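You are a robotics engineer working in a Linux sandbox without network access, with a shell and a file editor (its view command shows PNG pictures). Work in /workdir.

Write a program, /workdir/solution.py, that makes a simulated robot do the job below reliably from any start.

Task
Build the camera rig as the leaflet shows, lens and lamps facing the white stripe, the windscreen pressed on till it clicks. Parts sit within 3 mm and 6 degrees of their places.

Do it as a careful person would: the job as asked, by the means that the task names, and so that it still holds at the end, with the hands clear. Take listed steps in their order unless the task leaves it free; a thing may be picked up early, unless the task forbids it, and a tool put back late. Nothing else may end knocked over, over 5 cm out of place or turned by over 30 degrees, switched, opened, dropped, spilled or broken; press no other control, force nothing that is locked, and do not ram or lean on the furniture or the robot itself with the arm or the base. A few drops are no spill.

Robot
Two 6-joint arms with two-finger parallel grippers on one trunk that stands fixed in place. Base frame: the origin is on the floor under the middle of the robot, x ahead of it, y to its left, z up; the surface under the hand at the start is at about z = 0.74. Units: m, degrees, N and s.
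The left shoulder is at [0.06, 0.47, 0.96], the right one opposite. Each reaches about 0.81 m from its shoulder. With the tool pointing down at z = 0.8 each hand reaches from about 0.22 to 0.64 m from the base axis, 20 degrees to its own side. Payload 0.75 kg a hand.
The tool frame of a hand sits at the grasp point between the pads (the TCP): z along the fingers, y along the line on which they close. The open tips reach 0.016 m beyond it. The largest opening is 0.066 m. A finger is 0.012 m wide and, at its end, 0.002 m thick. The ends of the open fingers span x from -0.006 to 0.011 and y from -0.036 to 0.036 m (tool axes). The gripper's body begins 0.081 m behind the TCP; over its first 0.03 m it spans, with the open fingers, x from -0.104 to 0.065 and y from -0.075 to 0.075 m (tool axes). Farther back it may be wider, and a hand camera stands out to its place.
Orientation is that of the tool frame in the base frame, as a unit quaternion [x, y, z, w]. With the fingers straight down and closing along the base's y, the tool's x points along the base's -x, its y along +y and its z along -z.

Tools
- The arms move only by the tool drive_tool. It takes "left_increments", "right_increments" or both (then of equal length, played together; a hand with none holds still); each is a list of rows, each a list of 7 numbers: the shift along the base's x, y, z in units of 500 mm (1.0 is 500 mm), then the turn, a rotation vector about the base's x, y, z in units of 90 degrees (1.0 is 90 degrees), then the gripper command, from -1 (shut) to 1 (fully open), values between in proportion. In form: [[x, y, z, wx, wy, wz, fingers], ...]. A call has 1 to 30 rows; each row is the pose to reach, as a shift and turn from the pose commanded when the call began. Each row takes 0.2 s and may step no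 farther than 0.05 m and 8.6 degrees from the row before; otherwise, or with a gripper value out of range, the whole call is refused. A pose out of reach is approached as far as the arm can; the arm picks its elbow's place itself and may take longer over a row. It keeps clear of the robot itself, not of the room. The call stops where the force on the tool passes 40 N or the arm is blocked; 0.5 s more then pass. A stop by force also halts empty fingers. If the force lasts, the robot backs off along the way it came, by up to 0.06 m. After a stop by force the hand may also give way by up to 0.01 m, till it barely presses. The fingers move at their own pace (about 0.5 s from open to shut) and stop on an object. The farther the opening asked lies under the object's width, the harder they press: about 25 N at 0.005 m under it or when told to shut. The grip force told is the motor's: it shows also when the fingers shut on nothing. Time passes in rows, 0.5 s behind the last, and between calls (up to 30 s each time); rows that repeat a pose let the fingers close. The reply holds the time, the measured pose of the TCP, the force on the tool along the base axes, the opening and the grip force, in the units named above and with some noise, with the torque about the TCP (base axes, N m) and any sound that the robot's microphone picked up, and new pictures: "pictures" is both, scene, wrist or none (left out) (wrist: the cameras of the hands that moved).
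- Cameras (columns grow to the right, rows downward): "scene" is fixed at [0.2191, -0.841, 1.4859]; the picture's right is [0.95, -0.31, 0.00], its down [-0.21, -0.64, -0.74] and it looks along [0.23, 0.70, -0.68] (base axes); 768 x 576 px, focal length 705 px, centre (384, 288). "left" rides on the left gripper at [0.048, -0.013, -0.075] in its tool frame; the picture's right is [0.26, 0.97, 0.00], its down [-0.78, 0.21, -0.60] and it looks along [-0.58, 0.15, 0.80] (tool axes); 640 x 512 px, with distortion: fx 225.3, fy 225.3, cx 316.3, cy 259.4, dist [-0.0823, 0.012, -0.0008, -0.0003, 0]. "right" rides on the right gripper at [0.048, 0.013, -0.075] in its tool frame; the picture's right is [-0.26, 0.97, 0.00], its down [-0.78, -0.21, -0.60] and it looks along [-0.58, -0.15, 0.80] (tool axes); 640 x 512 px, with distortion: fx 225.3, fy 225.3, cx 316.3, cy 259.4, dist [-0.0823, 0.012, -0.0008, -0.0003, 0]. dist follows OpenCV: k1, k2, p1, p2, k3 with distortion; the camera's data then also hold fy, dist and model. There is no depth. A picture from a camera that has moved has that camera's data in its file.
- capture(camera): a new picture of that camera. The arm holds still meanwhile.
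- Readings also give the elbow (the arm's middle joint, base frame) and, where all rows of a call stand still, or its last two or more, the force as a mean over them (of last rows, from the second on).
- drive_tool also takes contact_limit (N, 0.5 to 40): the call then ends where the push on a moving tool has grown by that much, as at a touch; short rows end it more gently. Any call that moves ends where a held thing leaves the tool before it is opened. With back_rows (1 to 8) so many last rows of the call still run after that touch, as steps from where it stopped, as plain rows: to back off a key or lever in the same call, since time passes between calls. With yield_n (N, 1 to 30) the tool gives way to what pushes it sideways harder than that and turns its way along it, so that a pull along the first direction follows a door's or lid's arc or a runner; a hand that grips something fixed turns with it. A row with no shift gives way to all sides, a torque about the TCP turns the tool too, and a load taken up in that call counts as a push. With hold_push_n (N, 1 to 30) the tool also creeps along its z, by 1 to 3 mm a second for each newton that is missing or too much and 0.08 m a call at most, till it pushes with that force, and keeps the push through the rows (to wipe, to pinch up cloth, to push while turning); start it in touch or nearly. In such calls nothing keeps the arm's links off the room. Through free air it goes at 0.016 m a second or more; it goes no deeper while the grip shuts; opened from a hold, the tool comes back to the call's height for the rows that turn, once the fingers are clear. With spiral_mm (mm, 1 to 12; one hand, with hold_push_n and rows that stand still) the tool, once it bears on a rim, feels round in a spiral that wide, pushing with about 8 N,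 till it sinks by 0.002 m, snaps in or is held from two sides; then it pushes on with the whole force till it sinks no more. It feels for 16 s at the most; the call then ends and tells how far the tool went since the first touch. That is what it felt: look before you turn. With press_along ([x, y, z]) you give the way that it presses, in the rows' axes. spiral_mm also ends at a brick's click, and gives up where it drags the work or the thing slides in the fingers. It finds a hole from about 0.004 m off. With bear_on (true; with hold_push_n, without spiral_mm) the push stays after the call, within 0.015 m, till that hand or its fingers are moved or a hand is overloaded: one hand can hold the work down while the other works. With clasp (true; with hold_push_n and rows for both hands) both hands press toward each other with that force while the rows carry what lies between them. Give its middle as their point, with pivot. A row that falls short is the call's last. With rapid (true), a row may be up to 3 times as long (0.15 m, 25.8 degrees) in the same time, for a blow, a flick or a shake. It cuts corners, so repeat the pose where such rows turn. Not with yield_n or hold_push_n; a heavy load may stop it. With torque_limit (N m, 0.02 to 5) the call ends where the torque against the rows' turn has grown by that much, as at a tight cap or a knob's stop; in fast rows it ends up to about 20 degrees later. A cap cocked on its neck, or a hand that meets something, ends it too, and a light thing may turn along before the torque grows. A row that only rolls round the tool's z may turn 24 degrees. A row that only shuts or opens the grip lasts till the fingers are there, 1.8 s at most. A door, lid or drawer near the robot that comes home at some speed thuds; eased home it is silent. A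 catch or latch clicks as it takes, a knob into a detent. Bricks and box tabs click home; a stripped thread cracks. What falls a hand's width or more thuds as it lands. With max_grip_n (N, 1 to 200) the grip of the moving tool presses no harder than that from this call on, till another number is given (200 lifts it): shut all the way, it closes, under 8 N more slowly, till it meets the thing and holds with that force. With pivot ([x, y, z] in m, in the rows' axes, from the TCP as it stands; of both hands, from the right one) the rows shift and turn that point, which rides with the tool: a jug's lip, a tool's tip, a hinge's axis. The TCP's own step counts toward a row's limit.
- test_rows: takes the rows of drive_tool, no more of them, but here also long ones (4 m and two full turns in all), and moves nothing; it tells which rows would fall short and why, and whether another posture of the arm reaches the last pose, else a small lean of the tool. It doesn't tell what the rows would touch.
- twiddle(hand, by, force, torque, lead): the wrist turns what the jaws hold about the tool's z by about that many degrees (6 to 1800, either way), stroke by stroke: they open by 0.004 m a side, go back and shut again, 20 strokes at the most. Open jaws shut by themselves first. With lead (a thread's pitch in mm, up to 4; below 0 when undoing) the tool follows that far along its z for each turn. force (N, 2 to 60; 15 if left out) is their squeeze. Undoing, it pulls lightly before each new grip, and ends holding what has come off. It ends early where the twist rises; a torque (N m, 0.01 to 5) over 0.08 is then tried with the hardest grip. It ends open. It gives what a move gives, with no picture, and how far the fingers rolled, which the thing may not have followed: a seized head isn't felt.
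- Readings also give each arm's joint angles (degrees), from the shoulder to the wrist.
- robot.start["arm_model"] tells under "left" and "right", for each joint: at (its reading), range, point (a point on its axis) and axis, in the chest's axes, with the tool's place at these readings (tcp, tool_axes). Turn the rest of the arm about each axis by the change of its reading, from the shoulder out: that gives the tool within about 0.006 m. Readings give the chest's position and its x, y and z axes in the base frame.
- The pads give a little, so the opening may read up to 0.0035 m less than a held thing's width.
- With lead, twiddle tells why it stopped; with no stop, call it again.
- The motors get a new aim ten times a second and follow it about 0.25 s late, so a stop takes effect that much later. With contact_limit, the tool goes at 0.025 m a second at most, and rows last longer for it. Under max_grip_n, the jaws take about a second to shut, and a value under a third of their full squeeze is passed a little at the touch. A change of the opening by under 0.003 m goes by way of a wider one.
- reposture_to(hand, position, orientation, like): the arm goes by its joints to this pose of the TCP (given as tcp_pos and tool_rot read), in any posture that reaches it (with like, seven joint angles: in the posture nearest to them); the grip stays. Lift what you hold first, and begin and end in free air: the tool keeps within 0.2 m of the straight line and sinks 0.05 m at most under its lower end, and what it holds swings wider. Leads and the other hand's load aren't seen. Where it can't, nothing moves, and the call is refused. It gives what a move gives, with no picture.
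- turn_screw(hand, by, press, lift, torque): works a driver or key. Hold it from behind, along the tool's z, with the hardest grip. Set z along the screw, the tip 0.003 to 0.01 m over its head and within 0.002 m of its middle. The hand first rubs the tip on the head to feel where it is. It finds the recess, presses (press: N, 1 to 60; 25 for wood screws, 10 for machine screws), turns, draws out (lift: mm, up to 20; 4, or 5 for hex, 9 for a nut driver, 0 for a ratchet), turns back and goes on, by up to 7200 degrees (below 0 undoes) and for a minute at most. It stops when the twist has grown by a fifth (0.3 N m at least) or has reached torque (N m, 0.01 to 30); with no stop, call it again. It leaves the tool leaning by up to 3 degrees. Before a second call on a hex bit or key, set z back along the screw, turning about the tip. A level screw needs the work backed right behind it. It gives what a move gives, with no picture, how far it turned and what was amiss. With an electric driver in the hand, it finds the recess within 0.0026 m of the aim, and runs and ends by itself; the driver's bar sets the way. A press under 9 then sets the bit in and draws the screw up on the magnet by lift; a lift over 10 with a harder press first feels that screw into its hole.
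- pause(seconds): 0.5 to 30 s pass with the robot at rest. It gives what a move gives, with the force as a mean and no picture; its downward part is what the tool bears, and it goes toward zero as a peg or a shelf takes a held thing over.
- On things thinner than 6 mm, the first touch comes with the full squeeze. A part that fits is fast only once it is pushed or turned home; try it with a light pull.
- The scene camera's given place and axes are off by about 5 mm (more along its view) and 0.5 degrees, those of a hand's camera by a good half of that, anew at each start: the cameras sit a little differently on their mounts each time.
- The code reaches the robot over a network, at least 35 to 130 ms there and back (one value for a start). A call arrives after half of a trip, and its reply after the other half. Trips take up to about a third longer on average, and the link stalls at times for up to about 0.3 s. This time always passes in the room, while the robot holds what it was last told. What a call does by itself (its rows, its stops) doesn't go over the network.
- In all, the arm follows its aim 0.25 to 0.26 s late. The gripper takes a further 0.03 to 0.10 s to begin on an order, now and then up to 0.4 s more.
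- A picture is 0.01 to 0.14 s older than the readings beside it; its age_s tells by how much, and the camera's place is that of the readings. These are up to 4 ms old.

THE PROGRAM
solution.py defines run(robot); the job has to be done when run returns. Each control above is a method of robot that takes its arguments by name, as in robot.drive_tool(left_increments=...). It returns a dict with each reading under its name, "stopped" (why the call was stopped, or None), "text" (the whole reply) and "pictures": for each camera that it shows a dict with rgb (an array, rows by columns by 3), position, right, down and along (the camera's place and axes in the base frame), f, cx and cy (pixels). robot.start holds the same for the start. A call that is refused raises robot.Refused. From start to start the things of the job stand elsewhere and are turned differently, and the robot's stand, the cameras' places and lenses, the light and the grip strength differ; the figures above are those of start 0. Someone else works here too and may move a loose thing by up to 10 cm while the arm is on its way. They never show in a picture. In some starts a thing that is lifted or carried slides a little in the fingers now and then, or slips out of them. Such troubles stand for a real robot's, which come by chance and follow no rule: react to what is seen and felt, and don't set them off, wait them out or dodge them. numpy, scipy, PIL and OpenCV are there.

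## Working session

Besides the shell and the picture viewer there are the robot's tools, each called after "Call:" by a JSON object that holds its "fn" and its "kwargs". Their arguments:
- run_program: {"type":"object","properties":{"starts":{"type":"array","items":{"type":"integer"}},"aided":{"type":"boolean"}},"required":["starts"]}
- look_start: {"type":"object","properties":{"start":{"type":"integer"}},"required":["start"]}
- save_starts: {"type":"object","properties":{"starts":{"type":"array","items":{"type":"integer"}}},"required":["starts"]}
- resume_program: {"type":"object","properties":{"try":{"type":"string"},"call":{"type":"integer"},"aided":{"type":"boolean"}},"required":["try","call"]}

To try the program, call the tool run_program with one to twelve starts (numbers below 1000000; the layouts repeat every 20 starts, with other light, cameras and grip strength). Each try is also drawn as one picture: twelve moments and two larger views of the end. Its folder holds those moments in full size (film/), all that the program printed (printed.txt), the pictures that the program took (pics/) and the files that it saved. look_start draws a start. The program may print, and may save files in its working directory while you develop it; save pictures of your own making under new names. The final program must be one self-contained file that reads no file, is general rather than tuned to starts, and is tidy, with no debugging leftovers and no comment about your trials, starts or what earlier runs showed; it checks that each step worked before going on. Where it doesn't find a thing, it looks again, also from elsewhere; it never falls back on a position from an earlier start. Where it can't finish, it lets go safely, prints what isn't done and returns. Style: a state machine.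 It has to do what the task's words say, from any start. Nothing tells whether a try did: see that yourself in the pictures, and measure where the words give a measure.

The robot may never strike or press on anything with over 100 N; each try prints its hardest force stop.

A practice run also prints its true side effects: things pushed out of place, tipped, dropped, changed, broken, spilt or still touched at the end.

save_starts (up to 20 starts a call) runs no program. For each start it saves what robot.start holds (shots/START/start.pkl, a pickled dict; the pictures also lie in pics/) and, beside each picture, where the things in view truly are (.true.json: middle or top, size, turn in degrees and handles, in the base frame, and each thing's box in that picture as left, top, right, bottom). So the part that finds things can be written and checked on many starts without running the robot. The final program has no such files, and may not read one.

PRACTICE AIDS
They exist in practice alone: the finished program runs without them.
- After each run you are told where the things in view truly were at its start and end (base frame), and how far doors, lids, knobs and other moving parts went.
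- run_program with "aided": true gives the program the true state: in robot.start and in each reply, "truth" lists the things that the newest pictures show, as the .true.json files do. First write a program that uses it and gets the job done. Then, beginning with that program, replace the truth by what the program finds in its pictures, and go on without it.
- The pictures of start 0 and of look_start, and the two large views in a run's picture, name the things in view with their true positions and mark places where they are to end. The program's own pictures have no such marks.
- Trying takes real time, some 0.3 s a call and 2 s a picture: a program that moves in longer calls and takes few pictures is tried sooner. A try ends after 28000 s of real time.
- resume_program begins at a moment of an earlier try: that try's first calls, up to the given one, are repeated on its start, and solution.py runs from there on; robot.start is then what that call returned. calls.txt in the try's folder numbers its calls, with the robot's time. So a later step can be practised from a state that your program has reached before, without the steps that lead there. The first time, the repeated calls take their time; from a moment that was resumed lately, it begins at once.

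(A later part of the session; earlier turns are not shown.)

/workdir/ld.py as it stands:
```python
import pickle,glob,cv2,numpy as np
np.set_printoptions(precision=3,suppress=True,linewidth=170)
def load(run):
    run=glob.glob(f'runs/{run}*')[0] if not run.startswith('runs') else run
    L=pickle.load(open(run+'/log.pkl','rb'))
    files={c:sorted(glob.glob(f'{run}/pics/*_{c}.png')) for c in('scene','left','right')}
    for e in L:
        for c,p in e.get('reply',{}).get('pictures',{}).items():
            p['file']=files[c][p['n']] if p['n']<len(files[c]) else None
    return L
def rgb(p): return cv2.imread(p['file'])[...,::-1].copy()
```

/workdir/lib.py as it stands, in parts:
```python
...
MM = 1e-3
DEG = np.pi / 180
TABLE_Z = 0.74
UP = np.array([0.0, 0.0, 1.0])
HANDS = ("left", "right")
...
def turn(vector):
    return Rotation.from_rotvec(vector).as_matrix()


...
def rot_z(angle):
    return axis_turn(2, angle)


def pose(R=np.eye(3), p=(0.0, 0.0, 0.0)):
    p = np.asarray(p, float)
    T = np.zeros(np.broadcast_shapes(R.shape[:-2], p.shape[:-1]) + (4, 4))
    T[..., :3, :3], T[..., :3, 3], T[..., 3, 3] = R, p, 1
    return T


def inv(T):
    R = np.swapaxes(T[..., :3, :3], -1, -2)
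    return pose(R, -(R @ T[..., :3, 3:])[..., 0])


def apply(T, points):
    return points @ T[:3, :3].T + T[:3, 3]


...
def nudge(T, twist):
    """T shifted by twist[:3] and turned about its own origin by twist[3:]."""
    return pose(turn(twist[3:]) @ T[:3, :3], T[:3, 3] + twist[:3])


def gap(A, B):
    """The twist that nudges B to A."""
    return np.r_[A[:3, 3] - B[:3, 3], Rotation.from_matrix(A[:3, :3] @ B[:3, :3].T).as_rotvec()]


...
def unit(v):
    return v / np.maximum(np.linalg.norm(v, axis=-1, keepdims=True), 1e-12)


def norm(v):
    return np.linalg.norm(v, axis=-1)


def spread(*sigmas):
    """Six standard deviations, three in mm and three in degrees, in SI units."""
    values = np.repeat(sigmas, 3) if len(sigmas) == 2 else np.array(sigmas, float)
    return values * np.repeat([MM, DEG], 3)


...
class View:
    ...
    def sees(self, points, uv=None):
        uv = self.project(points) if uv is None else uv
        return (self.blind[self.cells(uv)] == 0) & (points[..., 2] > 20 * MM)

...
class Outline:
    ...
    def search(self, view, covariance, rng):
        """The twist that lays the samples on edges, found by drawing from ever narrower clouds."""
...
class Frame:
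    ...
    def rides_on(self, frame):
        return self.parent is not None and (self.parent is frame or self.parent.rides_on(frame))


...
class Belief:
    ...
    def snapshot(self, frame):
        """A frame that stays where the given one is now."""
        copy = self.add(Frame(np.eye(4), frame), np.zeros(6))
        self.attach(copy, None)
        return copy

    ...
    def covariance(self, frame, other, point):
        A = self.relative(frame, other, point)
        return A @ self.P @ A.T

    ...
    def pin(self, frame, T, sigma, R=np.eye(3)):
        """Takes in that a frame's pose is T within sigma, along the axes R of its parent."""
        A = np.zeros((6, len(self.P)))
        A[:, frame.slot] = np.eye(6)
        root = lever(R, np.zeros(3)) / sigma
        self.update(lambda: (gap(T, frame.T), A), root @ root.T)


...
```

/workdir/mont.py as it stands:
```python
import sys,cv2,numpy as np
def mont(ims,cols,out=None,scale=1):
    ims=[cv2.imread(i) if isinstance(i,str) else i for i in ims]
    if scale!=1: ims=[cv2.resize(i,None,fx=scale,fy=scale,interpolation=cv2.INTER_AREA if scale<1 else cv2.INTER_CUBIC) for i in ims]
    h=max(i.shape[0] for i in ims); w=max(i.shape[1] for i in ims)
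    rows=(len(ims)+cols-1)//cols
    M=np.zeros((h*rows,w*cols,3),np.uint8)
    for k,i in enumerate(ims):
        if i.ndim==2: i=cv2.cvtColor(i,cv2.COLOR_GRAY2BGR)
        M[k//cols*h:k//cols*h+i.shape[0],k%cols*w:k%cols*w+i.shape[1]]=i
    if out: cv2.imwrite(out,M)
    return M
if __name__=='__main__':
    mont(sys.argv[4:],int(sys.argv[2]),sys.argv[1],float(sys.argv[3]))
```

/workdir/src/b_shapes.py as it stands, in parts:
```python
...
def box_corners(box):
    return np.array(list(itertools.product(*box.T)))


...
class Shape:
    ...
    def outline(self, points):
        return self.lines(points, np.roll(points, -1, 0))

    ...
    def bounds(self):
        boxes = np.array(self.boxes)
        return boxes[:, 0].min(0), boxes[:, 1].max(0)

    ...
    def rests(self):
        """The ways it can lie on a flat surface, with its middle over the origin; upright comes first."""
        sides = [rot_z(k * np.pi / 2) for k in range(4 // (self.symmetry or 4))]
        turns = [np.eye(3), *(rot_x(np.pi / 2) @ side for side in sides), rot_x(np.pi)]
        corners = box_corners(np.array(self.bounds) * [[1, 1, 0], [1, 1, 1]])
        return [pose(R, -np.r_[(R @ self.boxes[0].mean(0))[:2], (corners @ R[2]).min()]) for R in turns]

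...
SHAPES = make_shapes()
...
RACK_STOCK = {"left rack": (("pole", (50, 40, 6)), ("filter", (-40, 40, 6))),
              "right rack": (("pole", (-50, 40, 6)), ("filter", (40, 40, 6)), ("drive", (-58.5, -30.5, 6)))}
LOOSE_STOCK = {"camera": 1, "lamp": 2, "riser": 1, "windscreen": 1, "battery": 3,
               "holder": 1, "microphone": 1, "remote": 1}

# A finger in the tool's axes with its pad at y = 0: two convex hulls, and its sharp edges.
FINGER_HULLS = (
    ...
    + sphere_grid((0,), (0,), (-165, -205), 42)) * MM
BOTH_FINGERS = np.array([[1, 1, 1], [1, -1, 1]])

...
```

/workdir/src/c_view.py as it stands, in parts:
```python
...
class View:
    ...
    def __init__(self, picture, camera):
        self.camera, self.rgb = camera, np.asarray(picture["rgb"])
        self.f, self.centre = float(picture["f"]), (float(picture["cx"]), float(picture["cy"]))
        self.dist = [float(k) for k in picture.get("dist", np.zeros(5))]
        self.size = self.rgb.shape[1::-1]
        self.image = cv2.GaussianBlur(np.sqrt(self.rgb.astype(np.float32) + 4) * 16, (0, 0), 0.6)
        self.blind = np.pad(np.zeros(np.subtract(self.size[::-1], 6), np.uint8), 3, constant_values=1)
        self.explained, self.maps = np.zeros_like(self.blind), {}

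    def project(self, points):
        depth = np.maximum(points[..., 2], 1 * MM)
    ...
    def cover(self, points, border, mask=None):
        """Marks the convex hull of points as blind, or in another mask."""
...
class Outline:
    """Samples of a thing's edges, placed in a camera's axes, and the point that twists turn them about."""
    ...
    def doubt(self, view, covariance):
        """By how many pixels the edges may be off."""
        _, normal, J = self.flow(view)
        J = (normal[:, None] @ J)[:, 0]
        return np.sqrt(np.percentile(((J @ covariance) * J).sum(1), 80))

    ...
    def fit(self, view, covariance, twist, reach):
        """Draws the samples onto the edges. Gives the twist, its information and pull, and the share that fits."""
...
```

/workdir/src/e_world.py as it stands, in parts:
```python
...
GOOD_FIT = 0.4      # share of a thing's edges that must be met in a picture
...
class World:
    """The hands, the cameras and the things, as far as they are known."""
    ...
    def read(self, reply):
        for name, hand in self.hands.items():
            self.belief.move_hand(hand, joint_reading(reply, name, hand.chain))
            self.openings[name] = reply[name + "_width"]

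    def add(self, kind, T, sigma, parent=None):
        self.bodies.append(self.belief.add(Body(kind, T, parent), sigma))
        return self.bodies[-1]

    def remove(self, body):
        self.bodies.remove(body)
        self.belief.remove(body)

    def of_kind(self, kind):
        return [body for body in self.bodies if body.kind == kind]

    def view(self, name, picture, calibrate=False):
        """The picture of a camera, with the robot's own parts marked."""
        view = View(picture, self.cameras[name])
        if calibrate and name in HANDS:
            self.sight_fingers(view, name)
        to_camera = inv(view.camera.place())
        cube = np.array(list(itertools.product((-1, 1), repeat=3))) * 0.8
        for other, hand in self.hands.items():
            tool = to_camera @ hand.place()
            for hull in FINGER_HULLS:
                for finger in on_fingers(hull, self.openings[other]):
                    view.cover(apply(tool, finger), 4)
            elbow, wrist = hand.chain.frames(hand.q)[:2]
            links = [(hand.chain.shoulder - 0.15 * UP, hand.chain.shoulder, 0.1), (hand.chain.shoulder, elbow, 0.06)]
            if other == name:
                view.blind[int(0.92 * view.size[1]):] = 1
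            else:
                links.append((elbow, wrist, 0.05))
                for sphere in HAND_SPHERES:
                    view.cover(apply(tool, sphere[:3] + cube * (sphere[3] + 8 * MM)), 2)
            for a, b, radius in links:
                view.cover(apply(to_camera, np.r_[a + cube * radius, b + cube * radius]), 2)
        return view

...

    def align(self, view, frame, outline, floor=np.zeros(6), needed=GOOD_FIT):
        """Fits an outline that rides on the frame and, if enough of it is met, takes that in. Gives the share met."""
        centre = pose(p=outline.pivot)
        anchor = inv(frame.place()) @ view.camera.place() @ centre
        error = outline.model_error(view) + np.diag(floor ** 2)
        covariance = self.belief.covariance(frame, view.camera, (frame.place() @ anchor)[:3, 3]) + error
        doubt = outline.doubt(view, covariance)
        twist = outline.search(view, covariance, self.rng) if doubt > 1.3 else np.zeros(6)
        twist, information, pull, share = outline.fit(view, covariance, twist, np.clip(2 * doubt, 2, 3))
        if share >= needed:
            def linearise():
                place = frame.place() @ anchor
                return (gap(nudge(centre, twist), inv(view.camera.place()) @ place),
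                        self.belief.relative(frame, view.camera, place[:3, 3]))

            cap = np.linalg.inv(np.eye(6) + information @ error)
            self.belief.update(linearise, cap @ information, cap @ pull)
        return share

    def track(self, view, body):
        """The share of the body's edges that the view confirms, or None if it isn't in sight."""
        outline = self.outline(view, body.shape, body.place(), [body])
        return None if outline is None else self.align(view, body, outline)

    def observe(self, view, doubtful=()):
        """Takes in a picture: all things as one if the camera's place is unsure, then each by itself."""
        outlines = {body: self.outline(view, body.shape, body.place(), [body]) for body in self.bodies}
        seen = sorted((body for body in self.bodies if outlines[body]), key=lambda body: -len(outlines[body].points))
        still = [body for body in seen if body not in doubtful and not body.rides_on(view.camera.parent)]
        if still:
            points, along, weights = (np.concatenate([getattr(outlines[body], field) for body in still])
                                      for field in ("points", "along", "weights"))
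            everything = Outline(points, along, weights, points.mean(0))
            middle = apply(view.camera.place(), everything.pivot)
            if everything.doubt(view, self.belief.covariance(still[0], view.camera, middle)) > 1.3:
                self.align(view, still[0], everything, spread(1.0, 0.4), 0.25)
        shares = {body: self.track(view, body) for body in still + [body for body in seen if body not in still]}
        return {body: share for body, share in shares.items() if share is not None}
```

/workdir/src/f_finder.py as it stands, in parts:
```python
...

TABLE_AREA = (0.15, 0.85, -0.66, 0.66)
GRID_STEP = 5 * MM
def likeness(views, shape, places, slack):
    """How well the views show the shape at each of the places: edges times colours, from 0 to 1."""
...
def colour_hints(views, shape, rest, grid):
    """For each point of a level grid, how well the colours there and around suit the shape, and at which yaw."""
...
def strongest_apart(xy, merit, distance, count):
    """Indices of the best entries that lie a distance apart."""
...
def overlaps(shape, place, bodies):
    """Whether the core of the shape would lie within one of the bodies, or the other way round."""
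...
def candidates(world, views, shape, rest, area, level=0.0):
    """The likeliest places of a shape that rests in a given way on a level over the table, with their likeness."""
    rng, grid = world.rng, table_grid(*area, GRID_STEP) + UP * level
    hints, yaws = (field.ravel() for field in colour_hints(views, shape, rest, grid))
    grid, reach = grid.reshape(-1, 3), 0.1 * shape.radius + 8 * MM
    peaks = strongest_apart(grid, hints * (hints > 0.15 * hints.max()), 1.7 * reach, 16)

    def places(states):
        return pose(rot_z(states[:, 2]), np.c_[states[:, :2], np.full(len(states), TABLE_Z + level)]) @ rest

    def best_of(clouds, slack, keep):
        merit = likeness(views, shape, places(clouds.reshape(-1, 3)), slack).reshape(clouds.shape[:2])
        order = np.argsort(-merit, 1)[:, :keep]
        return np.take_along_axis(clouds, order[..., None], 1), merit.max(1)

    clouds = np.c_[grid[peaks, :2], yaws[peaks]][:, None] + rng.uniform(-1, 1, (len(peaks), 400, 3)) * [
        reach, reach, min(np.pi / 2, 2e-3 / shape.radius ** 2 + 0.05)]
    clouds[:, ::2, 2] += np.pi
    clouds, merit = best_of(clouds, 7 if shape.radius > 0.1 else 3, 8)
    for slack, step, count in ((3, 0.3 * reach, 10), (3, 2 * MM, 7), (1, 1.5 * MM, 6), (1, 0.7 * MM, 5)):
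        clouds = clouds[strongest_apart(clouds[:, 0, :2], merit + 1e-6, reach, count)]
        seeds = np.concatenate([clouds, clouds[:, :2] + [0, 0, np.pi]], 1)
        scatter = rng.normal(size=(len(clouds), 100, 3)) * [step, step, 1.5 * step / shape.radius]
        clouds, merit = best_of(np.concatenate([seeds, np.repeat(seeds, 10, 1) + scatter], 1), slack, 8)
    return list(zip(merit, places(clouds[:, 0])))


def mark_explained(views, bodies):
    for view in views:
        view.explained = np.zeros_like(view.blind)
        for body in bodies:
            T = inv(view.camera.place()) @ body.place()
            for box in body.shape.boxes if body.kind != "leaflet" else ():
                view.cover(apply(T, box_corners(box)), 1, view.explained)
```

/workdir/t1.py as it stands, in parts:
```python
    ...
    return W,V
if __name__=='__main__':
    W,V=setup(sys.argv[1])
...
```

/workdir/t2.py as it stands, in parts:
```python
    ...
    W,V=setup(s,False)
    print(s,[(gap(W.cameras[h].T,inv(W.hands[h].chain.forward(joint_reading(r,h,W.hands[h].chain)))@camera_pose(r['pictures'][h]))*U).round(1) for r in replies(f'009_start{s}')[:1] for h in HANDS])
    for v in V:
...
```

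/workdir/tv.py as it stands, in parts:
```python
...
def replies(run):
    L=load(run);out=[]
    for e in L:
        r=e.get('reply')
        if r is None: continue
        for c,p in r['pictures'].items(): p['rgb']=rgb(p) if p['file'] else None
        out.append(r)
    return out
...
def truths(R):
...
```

View /workdir/v/a.png

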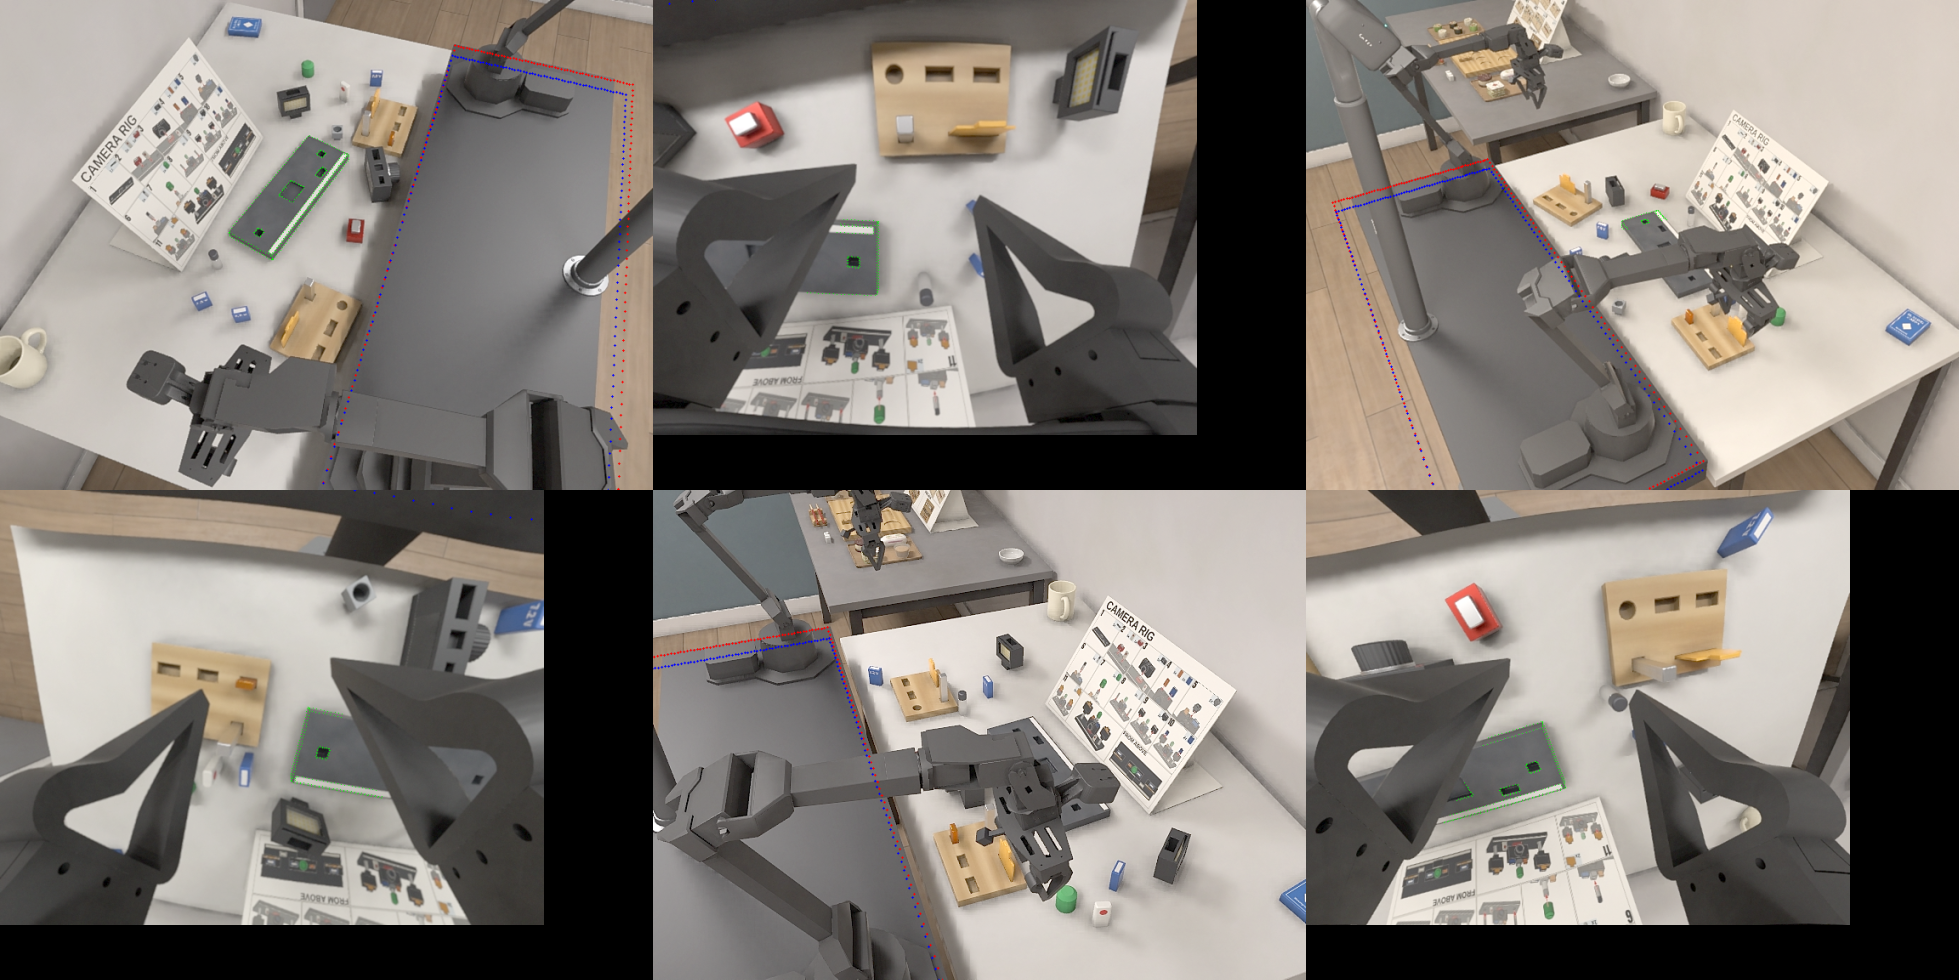

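```bash
cd /workdir && python - <<'EOF'
s=open('src/b_shapes.py').read()
s=s.replace('''BOTH_FINGERS =''','''PLATFORM = np.array([[-0.25, -0.61, 0.78], [0.18, 0.61, 0.835]])        # the plate that the arms stand on
BOTH_FINGERS =''')
open('src/b_shapes.py','w').write(s)
s=open('src/e_world.py').read()
s=s.replace('''        cube = np.array(list(itertools.product((-1, 1), repeat=3))) * 0.8
''','''        cube = box_corners(np.array([[-0.8] * 3, [0.8] * 3]))
        for y in np.arange(PLATFORM[0, 1], PLATFORM[1, 1] - 0.1, 0.122):
            view.cover(apply(to_camera, box_corners(PLATFORM * [1, 0, 1] + [[0, y, 0], [0, y + 0.122, 0]])), 1)
''')
s=s.replace('''        outline = self.outline(view, body.shape, body.place(), [body])
        return None if outline is None else self.align(view, body, outline)
''','''        outline = self.outline(view, body.shape, body.place(), [body])
        if outline is not None:
            view.shares[body] = self.align(view, body, outline)
        return view.shares.get(body)
''')
i=s.index('    def observe(');
s=s[:i]+'''    def observe(self, view, doubtful=()):
        """Takes in a picture: all things as one if the camera's place is unsure, then each by itself."""
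        bodies = [body for body in self.bodies if view.shares.get(body, 0) < GOOD_FIT]
        outlines = {body: self.outline(view, body.shape, body.place(), [body]) for body in bodies}
        seen = sorted((body for body in bodies if outlines[body]), key=lambda body: -len(outlines[body].points))
        still = [body for body in seen if body not in doubtful and not body.rides_on(view.camera.parent)]
        if len(still) > 1 and len(bodies) == len(self.bodies):
            points, along, weights = (np.concatenate([getattr(outlines[body], field) for body in still])
                                      for field in ("points", "along", "weights"))
            everything = Outline(points, along, weights, points.mean(0))
            middle = apply(view.camera.place(), everything.pivot)
            if everything.doubt(view, self.belief.covariance(still[0], view.camera, middle)) > 1.3:
                self.align(view, still[0], everything, spread(1.0, 0.4), 0.3)
        for body in still + [body for body in seen if body not in still]:
            self.track(view, body)
'''
open('src/e_world.py','w').write(s)
s=open('src/c_view.py').read()
s=s.replace('''        self.explained, self.maps = np.zeros_like(self.blind), {}
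''','''        self.explained, self.maps = np.zeros_like(self.blind), {}
        self.shares = {}        # for each thing, the share of its edges that this picture has met
''')
open('src/c_view.py','w').write(s)
s=open('src/f_finder.py').read()
s=s.replace("TABLE_AREA = (0.15, 0.85, -0.66, 0.66)","TABLE_AREA = (0.19, 0.9, -0.64, 0.64)")
s=s.replace('''    hints, yaws = (field.ravel() for field in colour_hints(views, shape, rest, grid))
    grid, reach = grid.reshape(-1, 3), 0.1 * shape.radius + 8 * MM
    peaks = strongest_apart(grid, hints * (hints > 0.15 * hints.max()), 1.7 * reach, 16)
''','''    hints, yaws = colour_hints(views, shape, rest, grid)
    for body in world.bodies:
        local = apply(inv(body.place()), grid + UP * 5 * MM)
        hints[((local > body.shape.bounds[0]) & (local < body.shape.bounds[1])).all(-1)] = 0
    hints *= (hints > 0.15 * hints.max()) * np.where(hints >= cv2.dilate(hints, np.ones((5, 5))), 1, 0.6)
    grid, yaws, reach = grid.reshape(-1, 3), yaws.ravel(), 0.1 * shape.radius + 8 * MM
    peaks = strongest_apart(grid, hints.ravel() + 1e-9, 1.5 * reach, 18)
''')
s+='''

RESTING = spread(2.0, 2.0, 0.15, 0.1, 0.1, 3.0)     # doubt about a thing just found on a flat surface
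SURE_LIKENESS = 0.3


def adopt(world, views, kind, place, sigma=RESTING, parent=None):
    """Adds a thing to the world if the views confirm its edges. Gives the body or None."""
    body = world.add(kind, place, sigma, parent)
    outlines = [(view, world.outline(view, body.shape, body.place(), [body])) for view in views]
    outlines = sorted((pair for pair in outlines if pair[1]), key=lambda pair: -len(pair[1].points))
    trials = [outline.fit(view, np.diag(spread(1.5, 1.5) ** 2), np.zeros(6), 3)[3] for view, outline in outlines[:3]]
    if not trials or np.mean(trials) < GOOD_FIT:
        world.remove(body)
        return None
    for view, _ in outlines[:4]:
        world.track(view, body)
    return body


def find(world, views, kind, count, area=TABLE_AREA, rests=slice(0, 1), level=0.0):
    """Looks for up to so many things of a kind that the world doesn't hold yet, and adds them."""
    shape, found = SHAPES["plan" if kind == "leaflet" else kind], []
    mark_explained(views, [body for body in world.bodies if body.middle()[2] > TABLE_Z + level])
    offers = [offer for rest in shape.rests()[rests] for offer in candidates(world, views, shape, rest, area, level)]
    for merit, place in sorted(offers, key=lambda offer: -offer[0]):
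        if len(found) < count and merit > SURE_LIKENESS and not overlaps(shape, place, world.bodies):
            upright = place[2, 2] > 0.9 and not level
            body = adopt(world, views, kind, place, RESTING if upright else spread(2.0, 2.0, 1.0, 2.0, 2.0, 3.0))
            found += [body] if body else []
    return found
'''
open('src/f_finder.py','w').write(s)
EOF
cat > t8.py <<'EOF'
from tv import *
import sys
for k in range(20):
    r=pickle.load(open(f'shots/{k}/start.pkl','rb'));W=World(r);v=W.view('scene',r['pictures']['scene']);out=[];B=truths([dict(truth=json.load(open(f'shots/{k}/pics/000_{c}.true.json'))['things']) for c in('scene',)+HANDS]);B=[(k_,T) for k_,T in B]
    for kind in('base','left rack','right rack','plan'):
        sh=SHAPES[kind];c=sorted(candidates(W,[v],sh,sh.rests()[0],TABLE_AREA),key=lambda c:-c[0]);out.append(kind[:3]+':')
        for m,T in c[:3]:
            mine=[(n,gap(T,P)*U) for n,P in B if n[-4:]==kind[-4:] and norm(T[:2,3]-P[:2,3])<.04]
            out.append('%d'%(m*100)+('[%s%.0f,%.0f]'%(mine[0][0][0],norm(mine[0][1][:2]),mine[0][1][5]) if mine else ''))
    print(k,*out)
EOF
export OMP_NUM_THREADS=1 OPENBLAS_NUM_THREADS=1; python t8.py
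```

```text
0 bas: 65[b5,-1] 25 23 lef: 50[l4,-1] 35[r1,-1] 15 rig: 56[r1,-1] 37[l4,-1] 15 pla: 57 33 25
1 bas: 47[b26,0] 22 17 lef: 38[l29,-1] 25[r39,-89] 25[r22,-1] rig: 39[r27,0] 31[l32,-0] 26 pla: 53 28 24
2 bas: 12 10 9 lef: 50[l6,0] 33[r9,-0] 17 rig: 51[r8,1] 38[l6,1] 22[l31,90] pla: 62 28 28
3 bas: 14 11 10 lef: 30[r5,-1] 19 15[r30,-90] rig: 39[r3,0] 18[r25,180] 17 pla: 26 24 19
4 bas: 14 14 12 lef: 44[l11,-1] 28[r16,179] 18[r32,89] rig: 44[r16,1] 30[l15,4] 22[r32,89] pla: 28 27 26
5 bas: 42[b11,1] 15 10 lef: 28[r9,179] 15 14[r20,-96] rig: 40[r10,-0] 14[r23,-95] 14[r21,-173] pla: 51 38 31
6 bas: 9 9 7 lef: 44[l13,-1] 16[l31,-2] 13 rig: 37[l12,1] 21[l27,177] 15[l34,-2] pla: 54 23 23
7 bas: 64[b9,0] 24 22 lef: 41[r9,180] 36[l10,0] 29[r25,0] rig: 59[r8,-1] 29 29[l8,-0] pla: 66 33 32
8 bas: 15 13 13 lef: 33[l15,-0] 21 15 rig: 27[l15,-1] 20 13 pla: 52 35 25
9 bas: 57[b4,1] 24 22 lef: 33[r3,-0] 19[r20,175] 17[r24,176] rig: 53[r3,0] 21[r25,-178] 20 pla: 56 30 29
10 bas: 57[b21,-0] 19[b36,-0] 15 lef: 58[l15,0] 27[r32,-1] 11 rig: 39[l14,0] 38[r33,0] 11[r38,-150] pla: 62 27 27
11 bas: 57[b12,1] 30 17 lef: 43[l12,-1] 35[r12,0] 19[l23,-1] rig: 55[r11,1] 40[l13,1] 18 pla: 59 35 28
12 bas: 57[b17,-0] 22 20 lef: 67[l12,-1] 20[l36,178] 19[l21,-2] rig: 43[l13,-1] 23[l35,-0] 22[l23,-1] pla: 61 27 26
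13 bas: 17 16 16 lef: 51[l16,-0] 34[r11,1] 27[l40,-90] rig: 58[r12,0] 41[l14,-0] 31[l38,90] pla: 62 32 29
14 bas: 53[b12,-1] 22 18 lef: 57[l14,-1] 22[l39,179] 20[l36,-90] rig: 41[l14,-0] 22 22[l14,89] pla: 56 29 28
15 bas: 30 28 15 lef: 29[l20,4] 21[r14,-2] 17 rig: 37[r13,-0] 24 20 pla: 64 30 29
16 bas: 58[b13,0] 23[b40,-0] 22 lef: 33[l20,-2] 31[r10,-1] 24[l36,92] rig: 51[r10,0] 30[l16,180] 26[l36,92] pla: 60 25 21
17 bas: 12 9 8 lef: 34[r5,-1] 17[r27,90] 17 rig: 52[r5,-1] 22[r26,89] 16 pla: 28 27 24
18 bas: 63[b9,-0] 28[b30,-0] 21 lef: 58[l10,-1] 28[r9,179] 26 rig: 35[r9,-1] 35[l11,0] 32 pla: 49 27 25
19 bas: 12 12 10 lef: 36[l27,-4] 31[r19,-1] 18 rig: 45[r20,1] 34[l22,-0] 19 pla: 58 38 34
```

```bash
cd /workdir && python - <<'EOF'
s=open('src/f_finder.py').read()
i=s.index('def find(world')
s=s[:i]+'''def find(world, views, wanted, area=TABLE_AREA, rests=slice(0, 1), level=0.0):
    """Looks for things that the world doesn't hold yet, up to the wanted number of each kind, and adds them."""
    mark_explained(views, [body for body in world.bodies if body.middle()[2] > TABLE_Z + level])
    shapes = {kind: SHAPES["plan" if kind == "leaflet" else kind] for kind in wanted if wanted[kind] > 0}
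    offers = [(merit, kind, place) for kind, shape in shapes.items() for rest in shape.rests()[rests]
              for merit, place in candidates(world, views, shape, rest, area, level)]
    found = []
    for merit, kind, place in sorted(offers, key=lambda offer: -offer[0]):
        if (merit > SURE_LIKENESS and sum(body.kind == kind for body in found) < wanted[kind]
                and not overlaps(shapes[kind], place, world.bodies)):
            upright = place[2, 2] > 0.9 and not level
            body = adopt(world, views, kind, place, RESTING if upright else spread(2.0, 2.0, 1.0, 2.0, 2.0, 3.0))
            found += [body] if body else []
    return found


def find_base(world, view):
    """Finds the base in one picture whose camera's place is only roughly known."""
    shape, camera, offers = SHAPES["base"], view.camera.place(), []
    doubt = np.diag(spread(8.0, 3.0) ** 2)
    for _, rough in sorted(candidates(world, [view], shape, shape.rests()[0], TABLE_AREA), key=lambda c: -c[0])[:3]:
        for place in (rough, rough @ pose(rot_z(np.pi))):
            for _ in range(2):
                outline = world.outline(view, shape, place)
                if outline:
                    twist = outline.fit(view, doubt, outline.search(view, doubt, world.rng), 3)[0]
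                    centre = pose(p=outline.pivot)
                    place = camera @ nudge(centre, twist) @ inv(centre) @ inv(camera) @ place
            if outline and view.sees(apply(inv(camera) @ place, shape.spots)).mean() > 0.55:
                offers.append((likeness([view], shape, place[None], 1)[0], place))
    merit, place = max(offers, key=lambda offer: offer[0], default=(0, None))
    if merit > 0.45:
        base = world.add("base", place, spread(30.0, 10.0))
        world.track(view, base, spread(1.0, 0.3))
        world.belief.pin(base, resting(base, TABLE_Z), np.where(RESTING < 0.2 * np.repeat([MM, DEG], 3), RESTING, 1))


def resting(body, level):
    """The body's place, set flat on a level in the nearest of its ways to lie."""
    place = body.place()
    up = place[2, :3] * [0, 0, 1] if body.shape.symmetry == 0 and abs(place[2, 2]) > 0.7 else place[2, :3]
    if body.shape.symmetry or abs(up[2]) > 0.7:
        up = np.where(np.abs(up) == np.abs(up).max(), np.sign(up), 0)
        depth = (box_corners(np.array(body.shape.bounds)) @ up).min()
    else:
        up, depth = unit(up * [1, 1, 0]), body.shape.bounds[0][0]
    R = turn(np.cross(place[:3, :3] @ up, UP)) @ place[:3, :3]
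    R = turn(np.cross(R @ up, UP)) @ R
    return pose(R, np.r_[(body.middle() - R @ body.shape.centre)[:2], level - depth])


def take_stock(world, views):
    """Adds what is missing of the set, the large things first. Gives the kinds that are still missing."""
    def lacking(*kinds):
        return {kind: STOCK[kind] - len(world.of_kind(kind)) for kind in kinds}

    def registered():
        return [view for view in views if max(view.shares.values(), default=0) >= GOOD_FIT]

    def observe():
        for view in views:
            world.observe(view)

    for view in views:
        if not world.of_kind("base"):
            find_base(world, view)
    observe()
    for group in (("left rack", "right rack"), ("leaflet",), ("camera", "lamp"), ("riser", "windscreen", "battery"),
                  ("holder", "microphone", "remote"), ("pole", "filter", "drive")):
        for rack in world.of_kind("left rack") + world.of_kind("right rack"):
            for kind, foot in RACK_STOCK[rack.kind]:
                seat = pose(p=np.array(foot) * MM)
                if lacking(kind)[kind] and not overlaps(SHAPES[kind], rack.place() @ seat, world.of_kind(kind)):
                    adopt(world, registered(), kind, seat, spread(0.7, 1.5), rack)
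        if find(world, registered(), lacking(*group)):
            observe()
        if "leaflet" not in group and "left rack" not in group:
            find(world, registered(), lacking(*group), rests=slice(1, None))
    return [kind for kind, count in lacking(*STOCK).items() if count > 0]
'''
open('src/f_finder.py','w').write(s)
s=open('src/b_shapes.py').read()
i=s.index('LOOSE_STOCK');j=s.index('# A finger in')
s=s[:i]+'''STOCK = {"base": 1, "left rack": 1, "right rack": 1, "leaflet": 1, "camera": 1, "lamp": 2, "riser": 1, "windscreen": 1,
         "battery": 3, "holder": 1, "microphone": 1, "remote": 1, "pole": 2, "filter": 2, "drive": 1}

'''+s[j:]
open('src/b_shapes.py','w').write(s)
s=open('src/e_world.py').read()
s=s.replace('''    def track(self, view, body):''','''    def track(self, view, body, expected=None):''').replace('self.align(view, body, outline)\n','self.align(view, body, outline, expected=expected)\n')
s=s.replace('needed=GOOD_FIT):','needed=GOOD_FIT, expected=None):')
s=s.replace('''        doubt = outline.doubt(view, covariance)
        twist = outline.search(view, covariance, self.rng) if doubt > 1.3 else np.zeros(6)
''','''        near = covariance if expected is None else np.diag(expected ** 2)
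        doubt = outline.doubt(view, near)
        twist = outline.search(view, near, self.rng) if doubt > 1.3 else np.zeros(6)
''')
open('src/e_world.py','w').write(s)
EOF
cat > t9.py <<'EOF'
from tv import *
import sys
def survey(s,use=None):
    R=replies(f'009_start{s}');W=World(R[0]);V=[];t=time.process_time()
    for i,r in enumerate(R):
        W.read(r)
        for c in HANDS+('scene',):
            if c not in r['pictures']: continue
            v=W.view(c,r['pictures'][c],i<3);v.name=c
            if c in HANDS: v.camera=W.belief.snapshot(v.camera)
            if not W.bodies and c in HANDS:
                find_base(W,v)
                if W.bodies: first=(i,c)
            V.append(v);W.observe(v)
    t1=time.process_time();miss=take_stock(W,V);return W,V,R,miss,first,t1-t,time.process_time()-t1
if __name__=='__main__':
  for s in sys.argv[1:]:
    W,V,R,miss,first,t0,t1=survey(s);B=truths(R);out=[];E=[]
    Tb=[T for k,T in B if k=='base'][0];G=Tb@inv(W.of_kind('base')[0].place())
    for b in W.bodies:
        m=[gap(G@b.place(),T)*U for k,T in B if k==b.kind and norm((G@b.place())[:2,3]-T[:2,3])<.02]
        if not m: out.append(b.kind+str(b.place()[:3,3].round(2)));continue
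        g=m[0];p=360/(b.shape.symmetry or 360000);g[5]=(g[5]+p/2)%p-p/2;E.append(np.abs(g))
        if abs(g[5])>4: out.append(f'{b.kind} yaw {g[5]:.0f}')
    print(s,first,'%.0f+%.0fs'%(t0,t1),'missing',miss,'base off',(gap(W.of_kind('base')[0].place(),Tb)*U).round(1)[[0,1,5]],'max err',np.max(E,0).round(1),*out,flush=True)
EOF
export OMP_NUM_THREADS=1 OPENBLAS_NUM_THREADS=1; (python t9.py 23 21 25 20 27 > /tmp/a.txt 2>&1 &  sleep 1; python t9.py 29 31 33 36 38 > /tmp/b.txt 2>&1; wait); cat /tmp/a.txt /tmp/b.txt
```

```text
23 (0, 'left') 4+30s missing ['lamp'] base off [3.7 0.  0.2] max err [2.1 1.5 0.5 0.5 1.9 1.9] leaflet[0.69 0.   0.74]
21 (0, 'right') 5+22s missing [] base off [ 4.   0.  -0.1] max err [1.4 1.7 0.6 1.2 1.8 1.8] leaflet[0.75 0.01 0.74]
25 (0, 'left') 4+36s missing ['camera', 'lamp'] base off [-3.1  2.6  0. ] max err [1.7 1.1 0.5 0.3 2.  0.8] leaflet[ 0.73 -0.    0.74]
20 (0, 'right') 5+28s missing ['lamp'] base off [ 0.6  1.8 -0.1] max err [2.  1.6 0.6 0.5 2.1 2. ] leaflet[ 0.84 -0.03  0.74]
27 (0, 'left') 4+23s missing [] base off [ 0.3 -2.8 -0.5] max err [1.7 1.5 0.8 0.5 1.6 1.2] leaflet[0.78 0.1  0.74]
29 (0, 'left') 4+26s missing [] base off [ 7.   0.5 -0.1] max err [2.5 1.5 0.5 0.6 1.5 1.6] leaflet[ 0.79 -0.06  0.74]
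31 (0, 'right') 5+23s missing [] base off [ 3.7 -1.1  0.3] max err [3.3 2.4 0.7 0.4 2.1 2. ] leaflet[ 0.76 -0.07  0.74]
33 (0, 'left') 3+35s missing ['lamp', 'filter'] base off [-2.   2.5  0.4] max err [3.9 2.4 1.  0.5 0.6 1.1] leaflet[0.76 0.03 0.74]
36 (0, 'right') 5+27s missing ['lamp'] base off [ 9.1 -0.5  0.7] max err [3.2 2.2 0.7 0.5 2.1 4.5] leaflet[0.77 0.03 0.74] remote yaw -4
38 (0, 'left') 3+28s missing [] base off [ 6.  -0.6 -0.4] max err [1.3 1.3 0.8 0.8 1.8 0.4] leaflet[ 0.79 -0.03  0.74] battery[ 0.47 -0.21  0.76]
```

```bash
cd /workdir && python - <<'EOF'
s=open('src/f_finder.py').read()
s=s.replace('''    clouds = np.c_[grid[peaks, :2], yaws[peaks]][:, None] + rng.uniform(-1, 1, (len(peaks), 400, 3)) * [
        reach, reach, min(np.pi / 2, 2e-3 / shape.radius ** 2 + 0.05)]
    clouds[:, ::2, 2] += np.pi
    clouds, merit = best_of(clouds, 7 if shape.radius > 0.1 else 3, 8)
''','''    large = shape.radius > 0.1
    scatter = rng.uniform(-1, 1, (len(peaks), 400 if shape.radius > 0.05 else 150, 3))
    clouds = np.c_[grid[peaks, :2], yaws[peaks]][:, None] + scatter * [reach, reach, 0.2 if large else np.pi / 2]
    clouds[:, ::2, 2] += np.pi
    clouds, merit = best_of(clouds, 7 if shape.radius > 0.05 else 3, 8)
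''').replace('''grid, yaws, reach = grid.reshape(-1, 3), yaws.ravel(), 0.1 * shape.radius + 8 * MM
    peaks = strongest_apart(grid, hints.ravel() + 1e-9, 1.5 * reach, 18)
''','''grid, yaws, reach = grid.reshape(-1, 3), yaws.ravel(), min(0.35 * shape.radius, 25 * MM)
    peaks = strongest_apart(grid, hints.ravel(), 1.5 * reach, 12)
    if not peaks:
        return []
''').replace("((3, 0.3 * reach, 10), (3, 2 * MM, 7), (1, 1.5 * MM, 6), (1, 0.7 * MM, 5))","((3, 0.35 * reach, 8), (3, 0.2 * reach, 6), (1, 1.5 * MM, 5), (1, 0.7 * MM, 4))")
open('src/f_finder.py','w').write(s)
EOF
export OMP_NUM_THREADS=1 OPENBLAS_NUM_THREADS=1; (python t9.py 23 21 25 20 27 > /tmp/a.txt 2>&1 &  sleep 1; python t9.py 29 31 33 36 38 > /tmp/b.txt 2>&1; wait); cat /tmp/a.txt /tmp/b.txt | cut -c1-150; python -m cProfile -s tottime t9.py 21 | head -30 | cut -c1-130
```

```text
23 (0, 'left') 4+20s missing [] base off [2.8 1.2 0.3] max err [2.  1.5 0.5 0.5 2.  2. ] leaflet[0.69 0.   0.74]
21 (0, 'right') 5+18s missing [] base off [ 3.3  0.4 -0.1] max err [1.2 1.7 0.6 1.1 1.8 2.6] leaflet[0.75 0.01 0.74]
25 (0, 'left') 4+18s missing [] base off [-3.5  3.2  0.1] max err [1.9 1.1 0.6 0.3 2.  0.8] leaflet[ 0.73 -0.    0.74]
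20 (0, 'right') 4+17s missing [] base off [ 0.1  2.5 -0. ] max err [2.  1.9 0.7 0.5 2.1 2.5] leaflet[ 0.84 -0.03  0.74]
27 (0, 'left') 3+15s missing [] base off [ 0.8 -3.4 -0.6] max err [1.7 1.5 0.9 0.5 1.7 1.2] leaflet[0.78 0.09 0.74]
29 (0, 'left') 4+20s missing [] base off [ 8.7 -0.2 -0.2] max err [2.5 1.5 0.5 0.6 1.5 2.1] leaflet[ 0.79 -0.06  0.74]
31 (0, 'right') 5+18s missing [] base off [ 3.8 -2.1  0.2] max err [3.2 2.4 0.7 0.4 2.1 1.9] leaflet[ 0.76 -0.08  0.74]
33 (0, 'left') 4+21s missing ['filter'] base off [-2.3  3.3  0.4] max err [3.9 2.4 0.9 0.6 0.9 1. ] leaflet[0.76 0.04 0.74]
36 (0, 'right') 5+18s missing [] base off [ 9.9 -0.9  0.6] max err [3.1 2.1 0.7 0.5 2.1 3.3] leaflet[0.77 0.03 0.74]
38 (0, 'left') 4+16s missing [] base off [ 5.6 -0.4 -0.4] max err [1.3 1.3 0.7 0.9 1.8 0.4] leaflet[ 0.79 -0.03  0.74] battery[ 0.47 -0.21  0.76]
21 (0, 'right') 4+15s missing [] base off [ 3.3  0.4 -0.1] max err [1.2 1.7 0.6 1.1 1.8 2.6] leaflet[0.75 0.01 0.74]
         2662621 function calls (2645084 primitive calls) in 20.475 seconds

   Ordered by: internal time

   ncalls  tottime  percall  cumtime  percall filename:lineno(function)
       73    2.862    0.039    8.817    0.121 lib.py:988(likeness)
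   120231    1.611    0.000    1.611    0.000 {method 'reduce' of 'numpy.ufunc' objects}
      251    1.017    0.004    1.017    0.004 {filter2D}
     3491    0.903    0.000    1.760    0.001 lib.py:300(hides)
     6289    0.889    0.000    1.088    0.000 lib.py:490(project)
       64    0.859    0.013    1.977    0.031 lib.py:605(search)
      819    0.628    0.001    1.132    0.001 lib.py:551(tone_map)
    57799    0.517    0.000    0.540    0.000 _methods.py:98(_clip)
     2918    0.516    0.000    0.918    0.000 lib.py:507(sees)
    38009    0.427    0.000    0.427    0.000 {method 'astype' of 'numpy.ndarray' objects}
      729    0.413    0.001    0.461    0.001 lib.py:464(bin_of)
    11347    0.385    0.000    0.385    0.000 lib.py:65(apply)
    38834    0.380    0.000    0.836    0.000 _linalg.py:2623(norm)
    12081    0.308    0.000    0.617    0.000 lib.py:505(<genexpr>)
     2660    0.256    0.000    0.302    0.000 lib.py:1003(<genexpr>)
     1780    0.252    0.000    2.035    0.001 lib.py:331(edge_samples)
       14    0.248    0.018    0.248    0.018 {imread}
    37165    0.245    0.000    0.245    0.000 {built-in method numpy.array}
     2079    0.239    0.000    0.239    0.000 {remap}
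     5473    0.210    0.000    0.615    0.000 numeric.py:1556(cross)
      672    0.191    0.000    0.191    0.000 {blur}
     6663    0.173    0.000    0.184    0.000 shape_base.py:380(stack)
      231    0.168    0.001    1.356    0.006 lib.py:627(fit)
       13    0.166    0.013    1.718    0.132 lib.py:1019(tone_grid)
```

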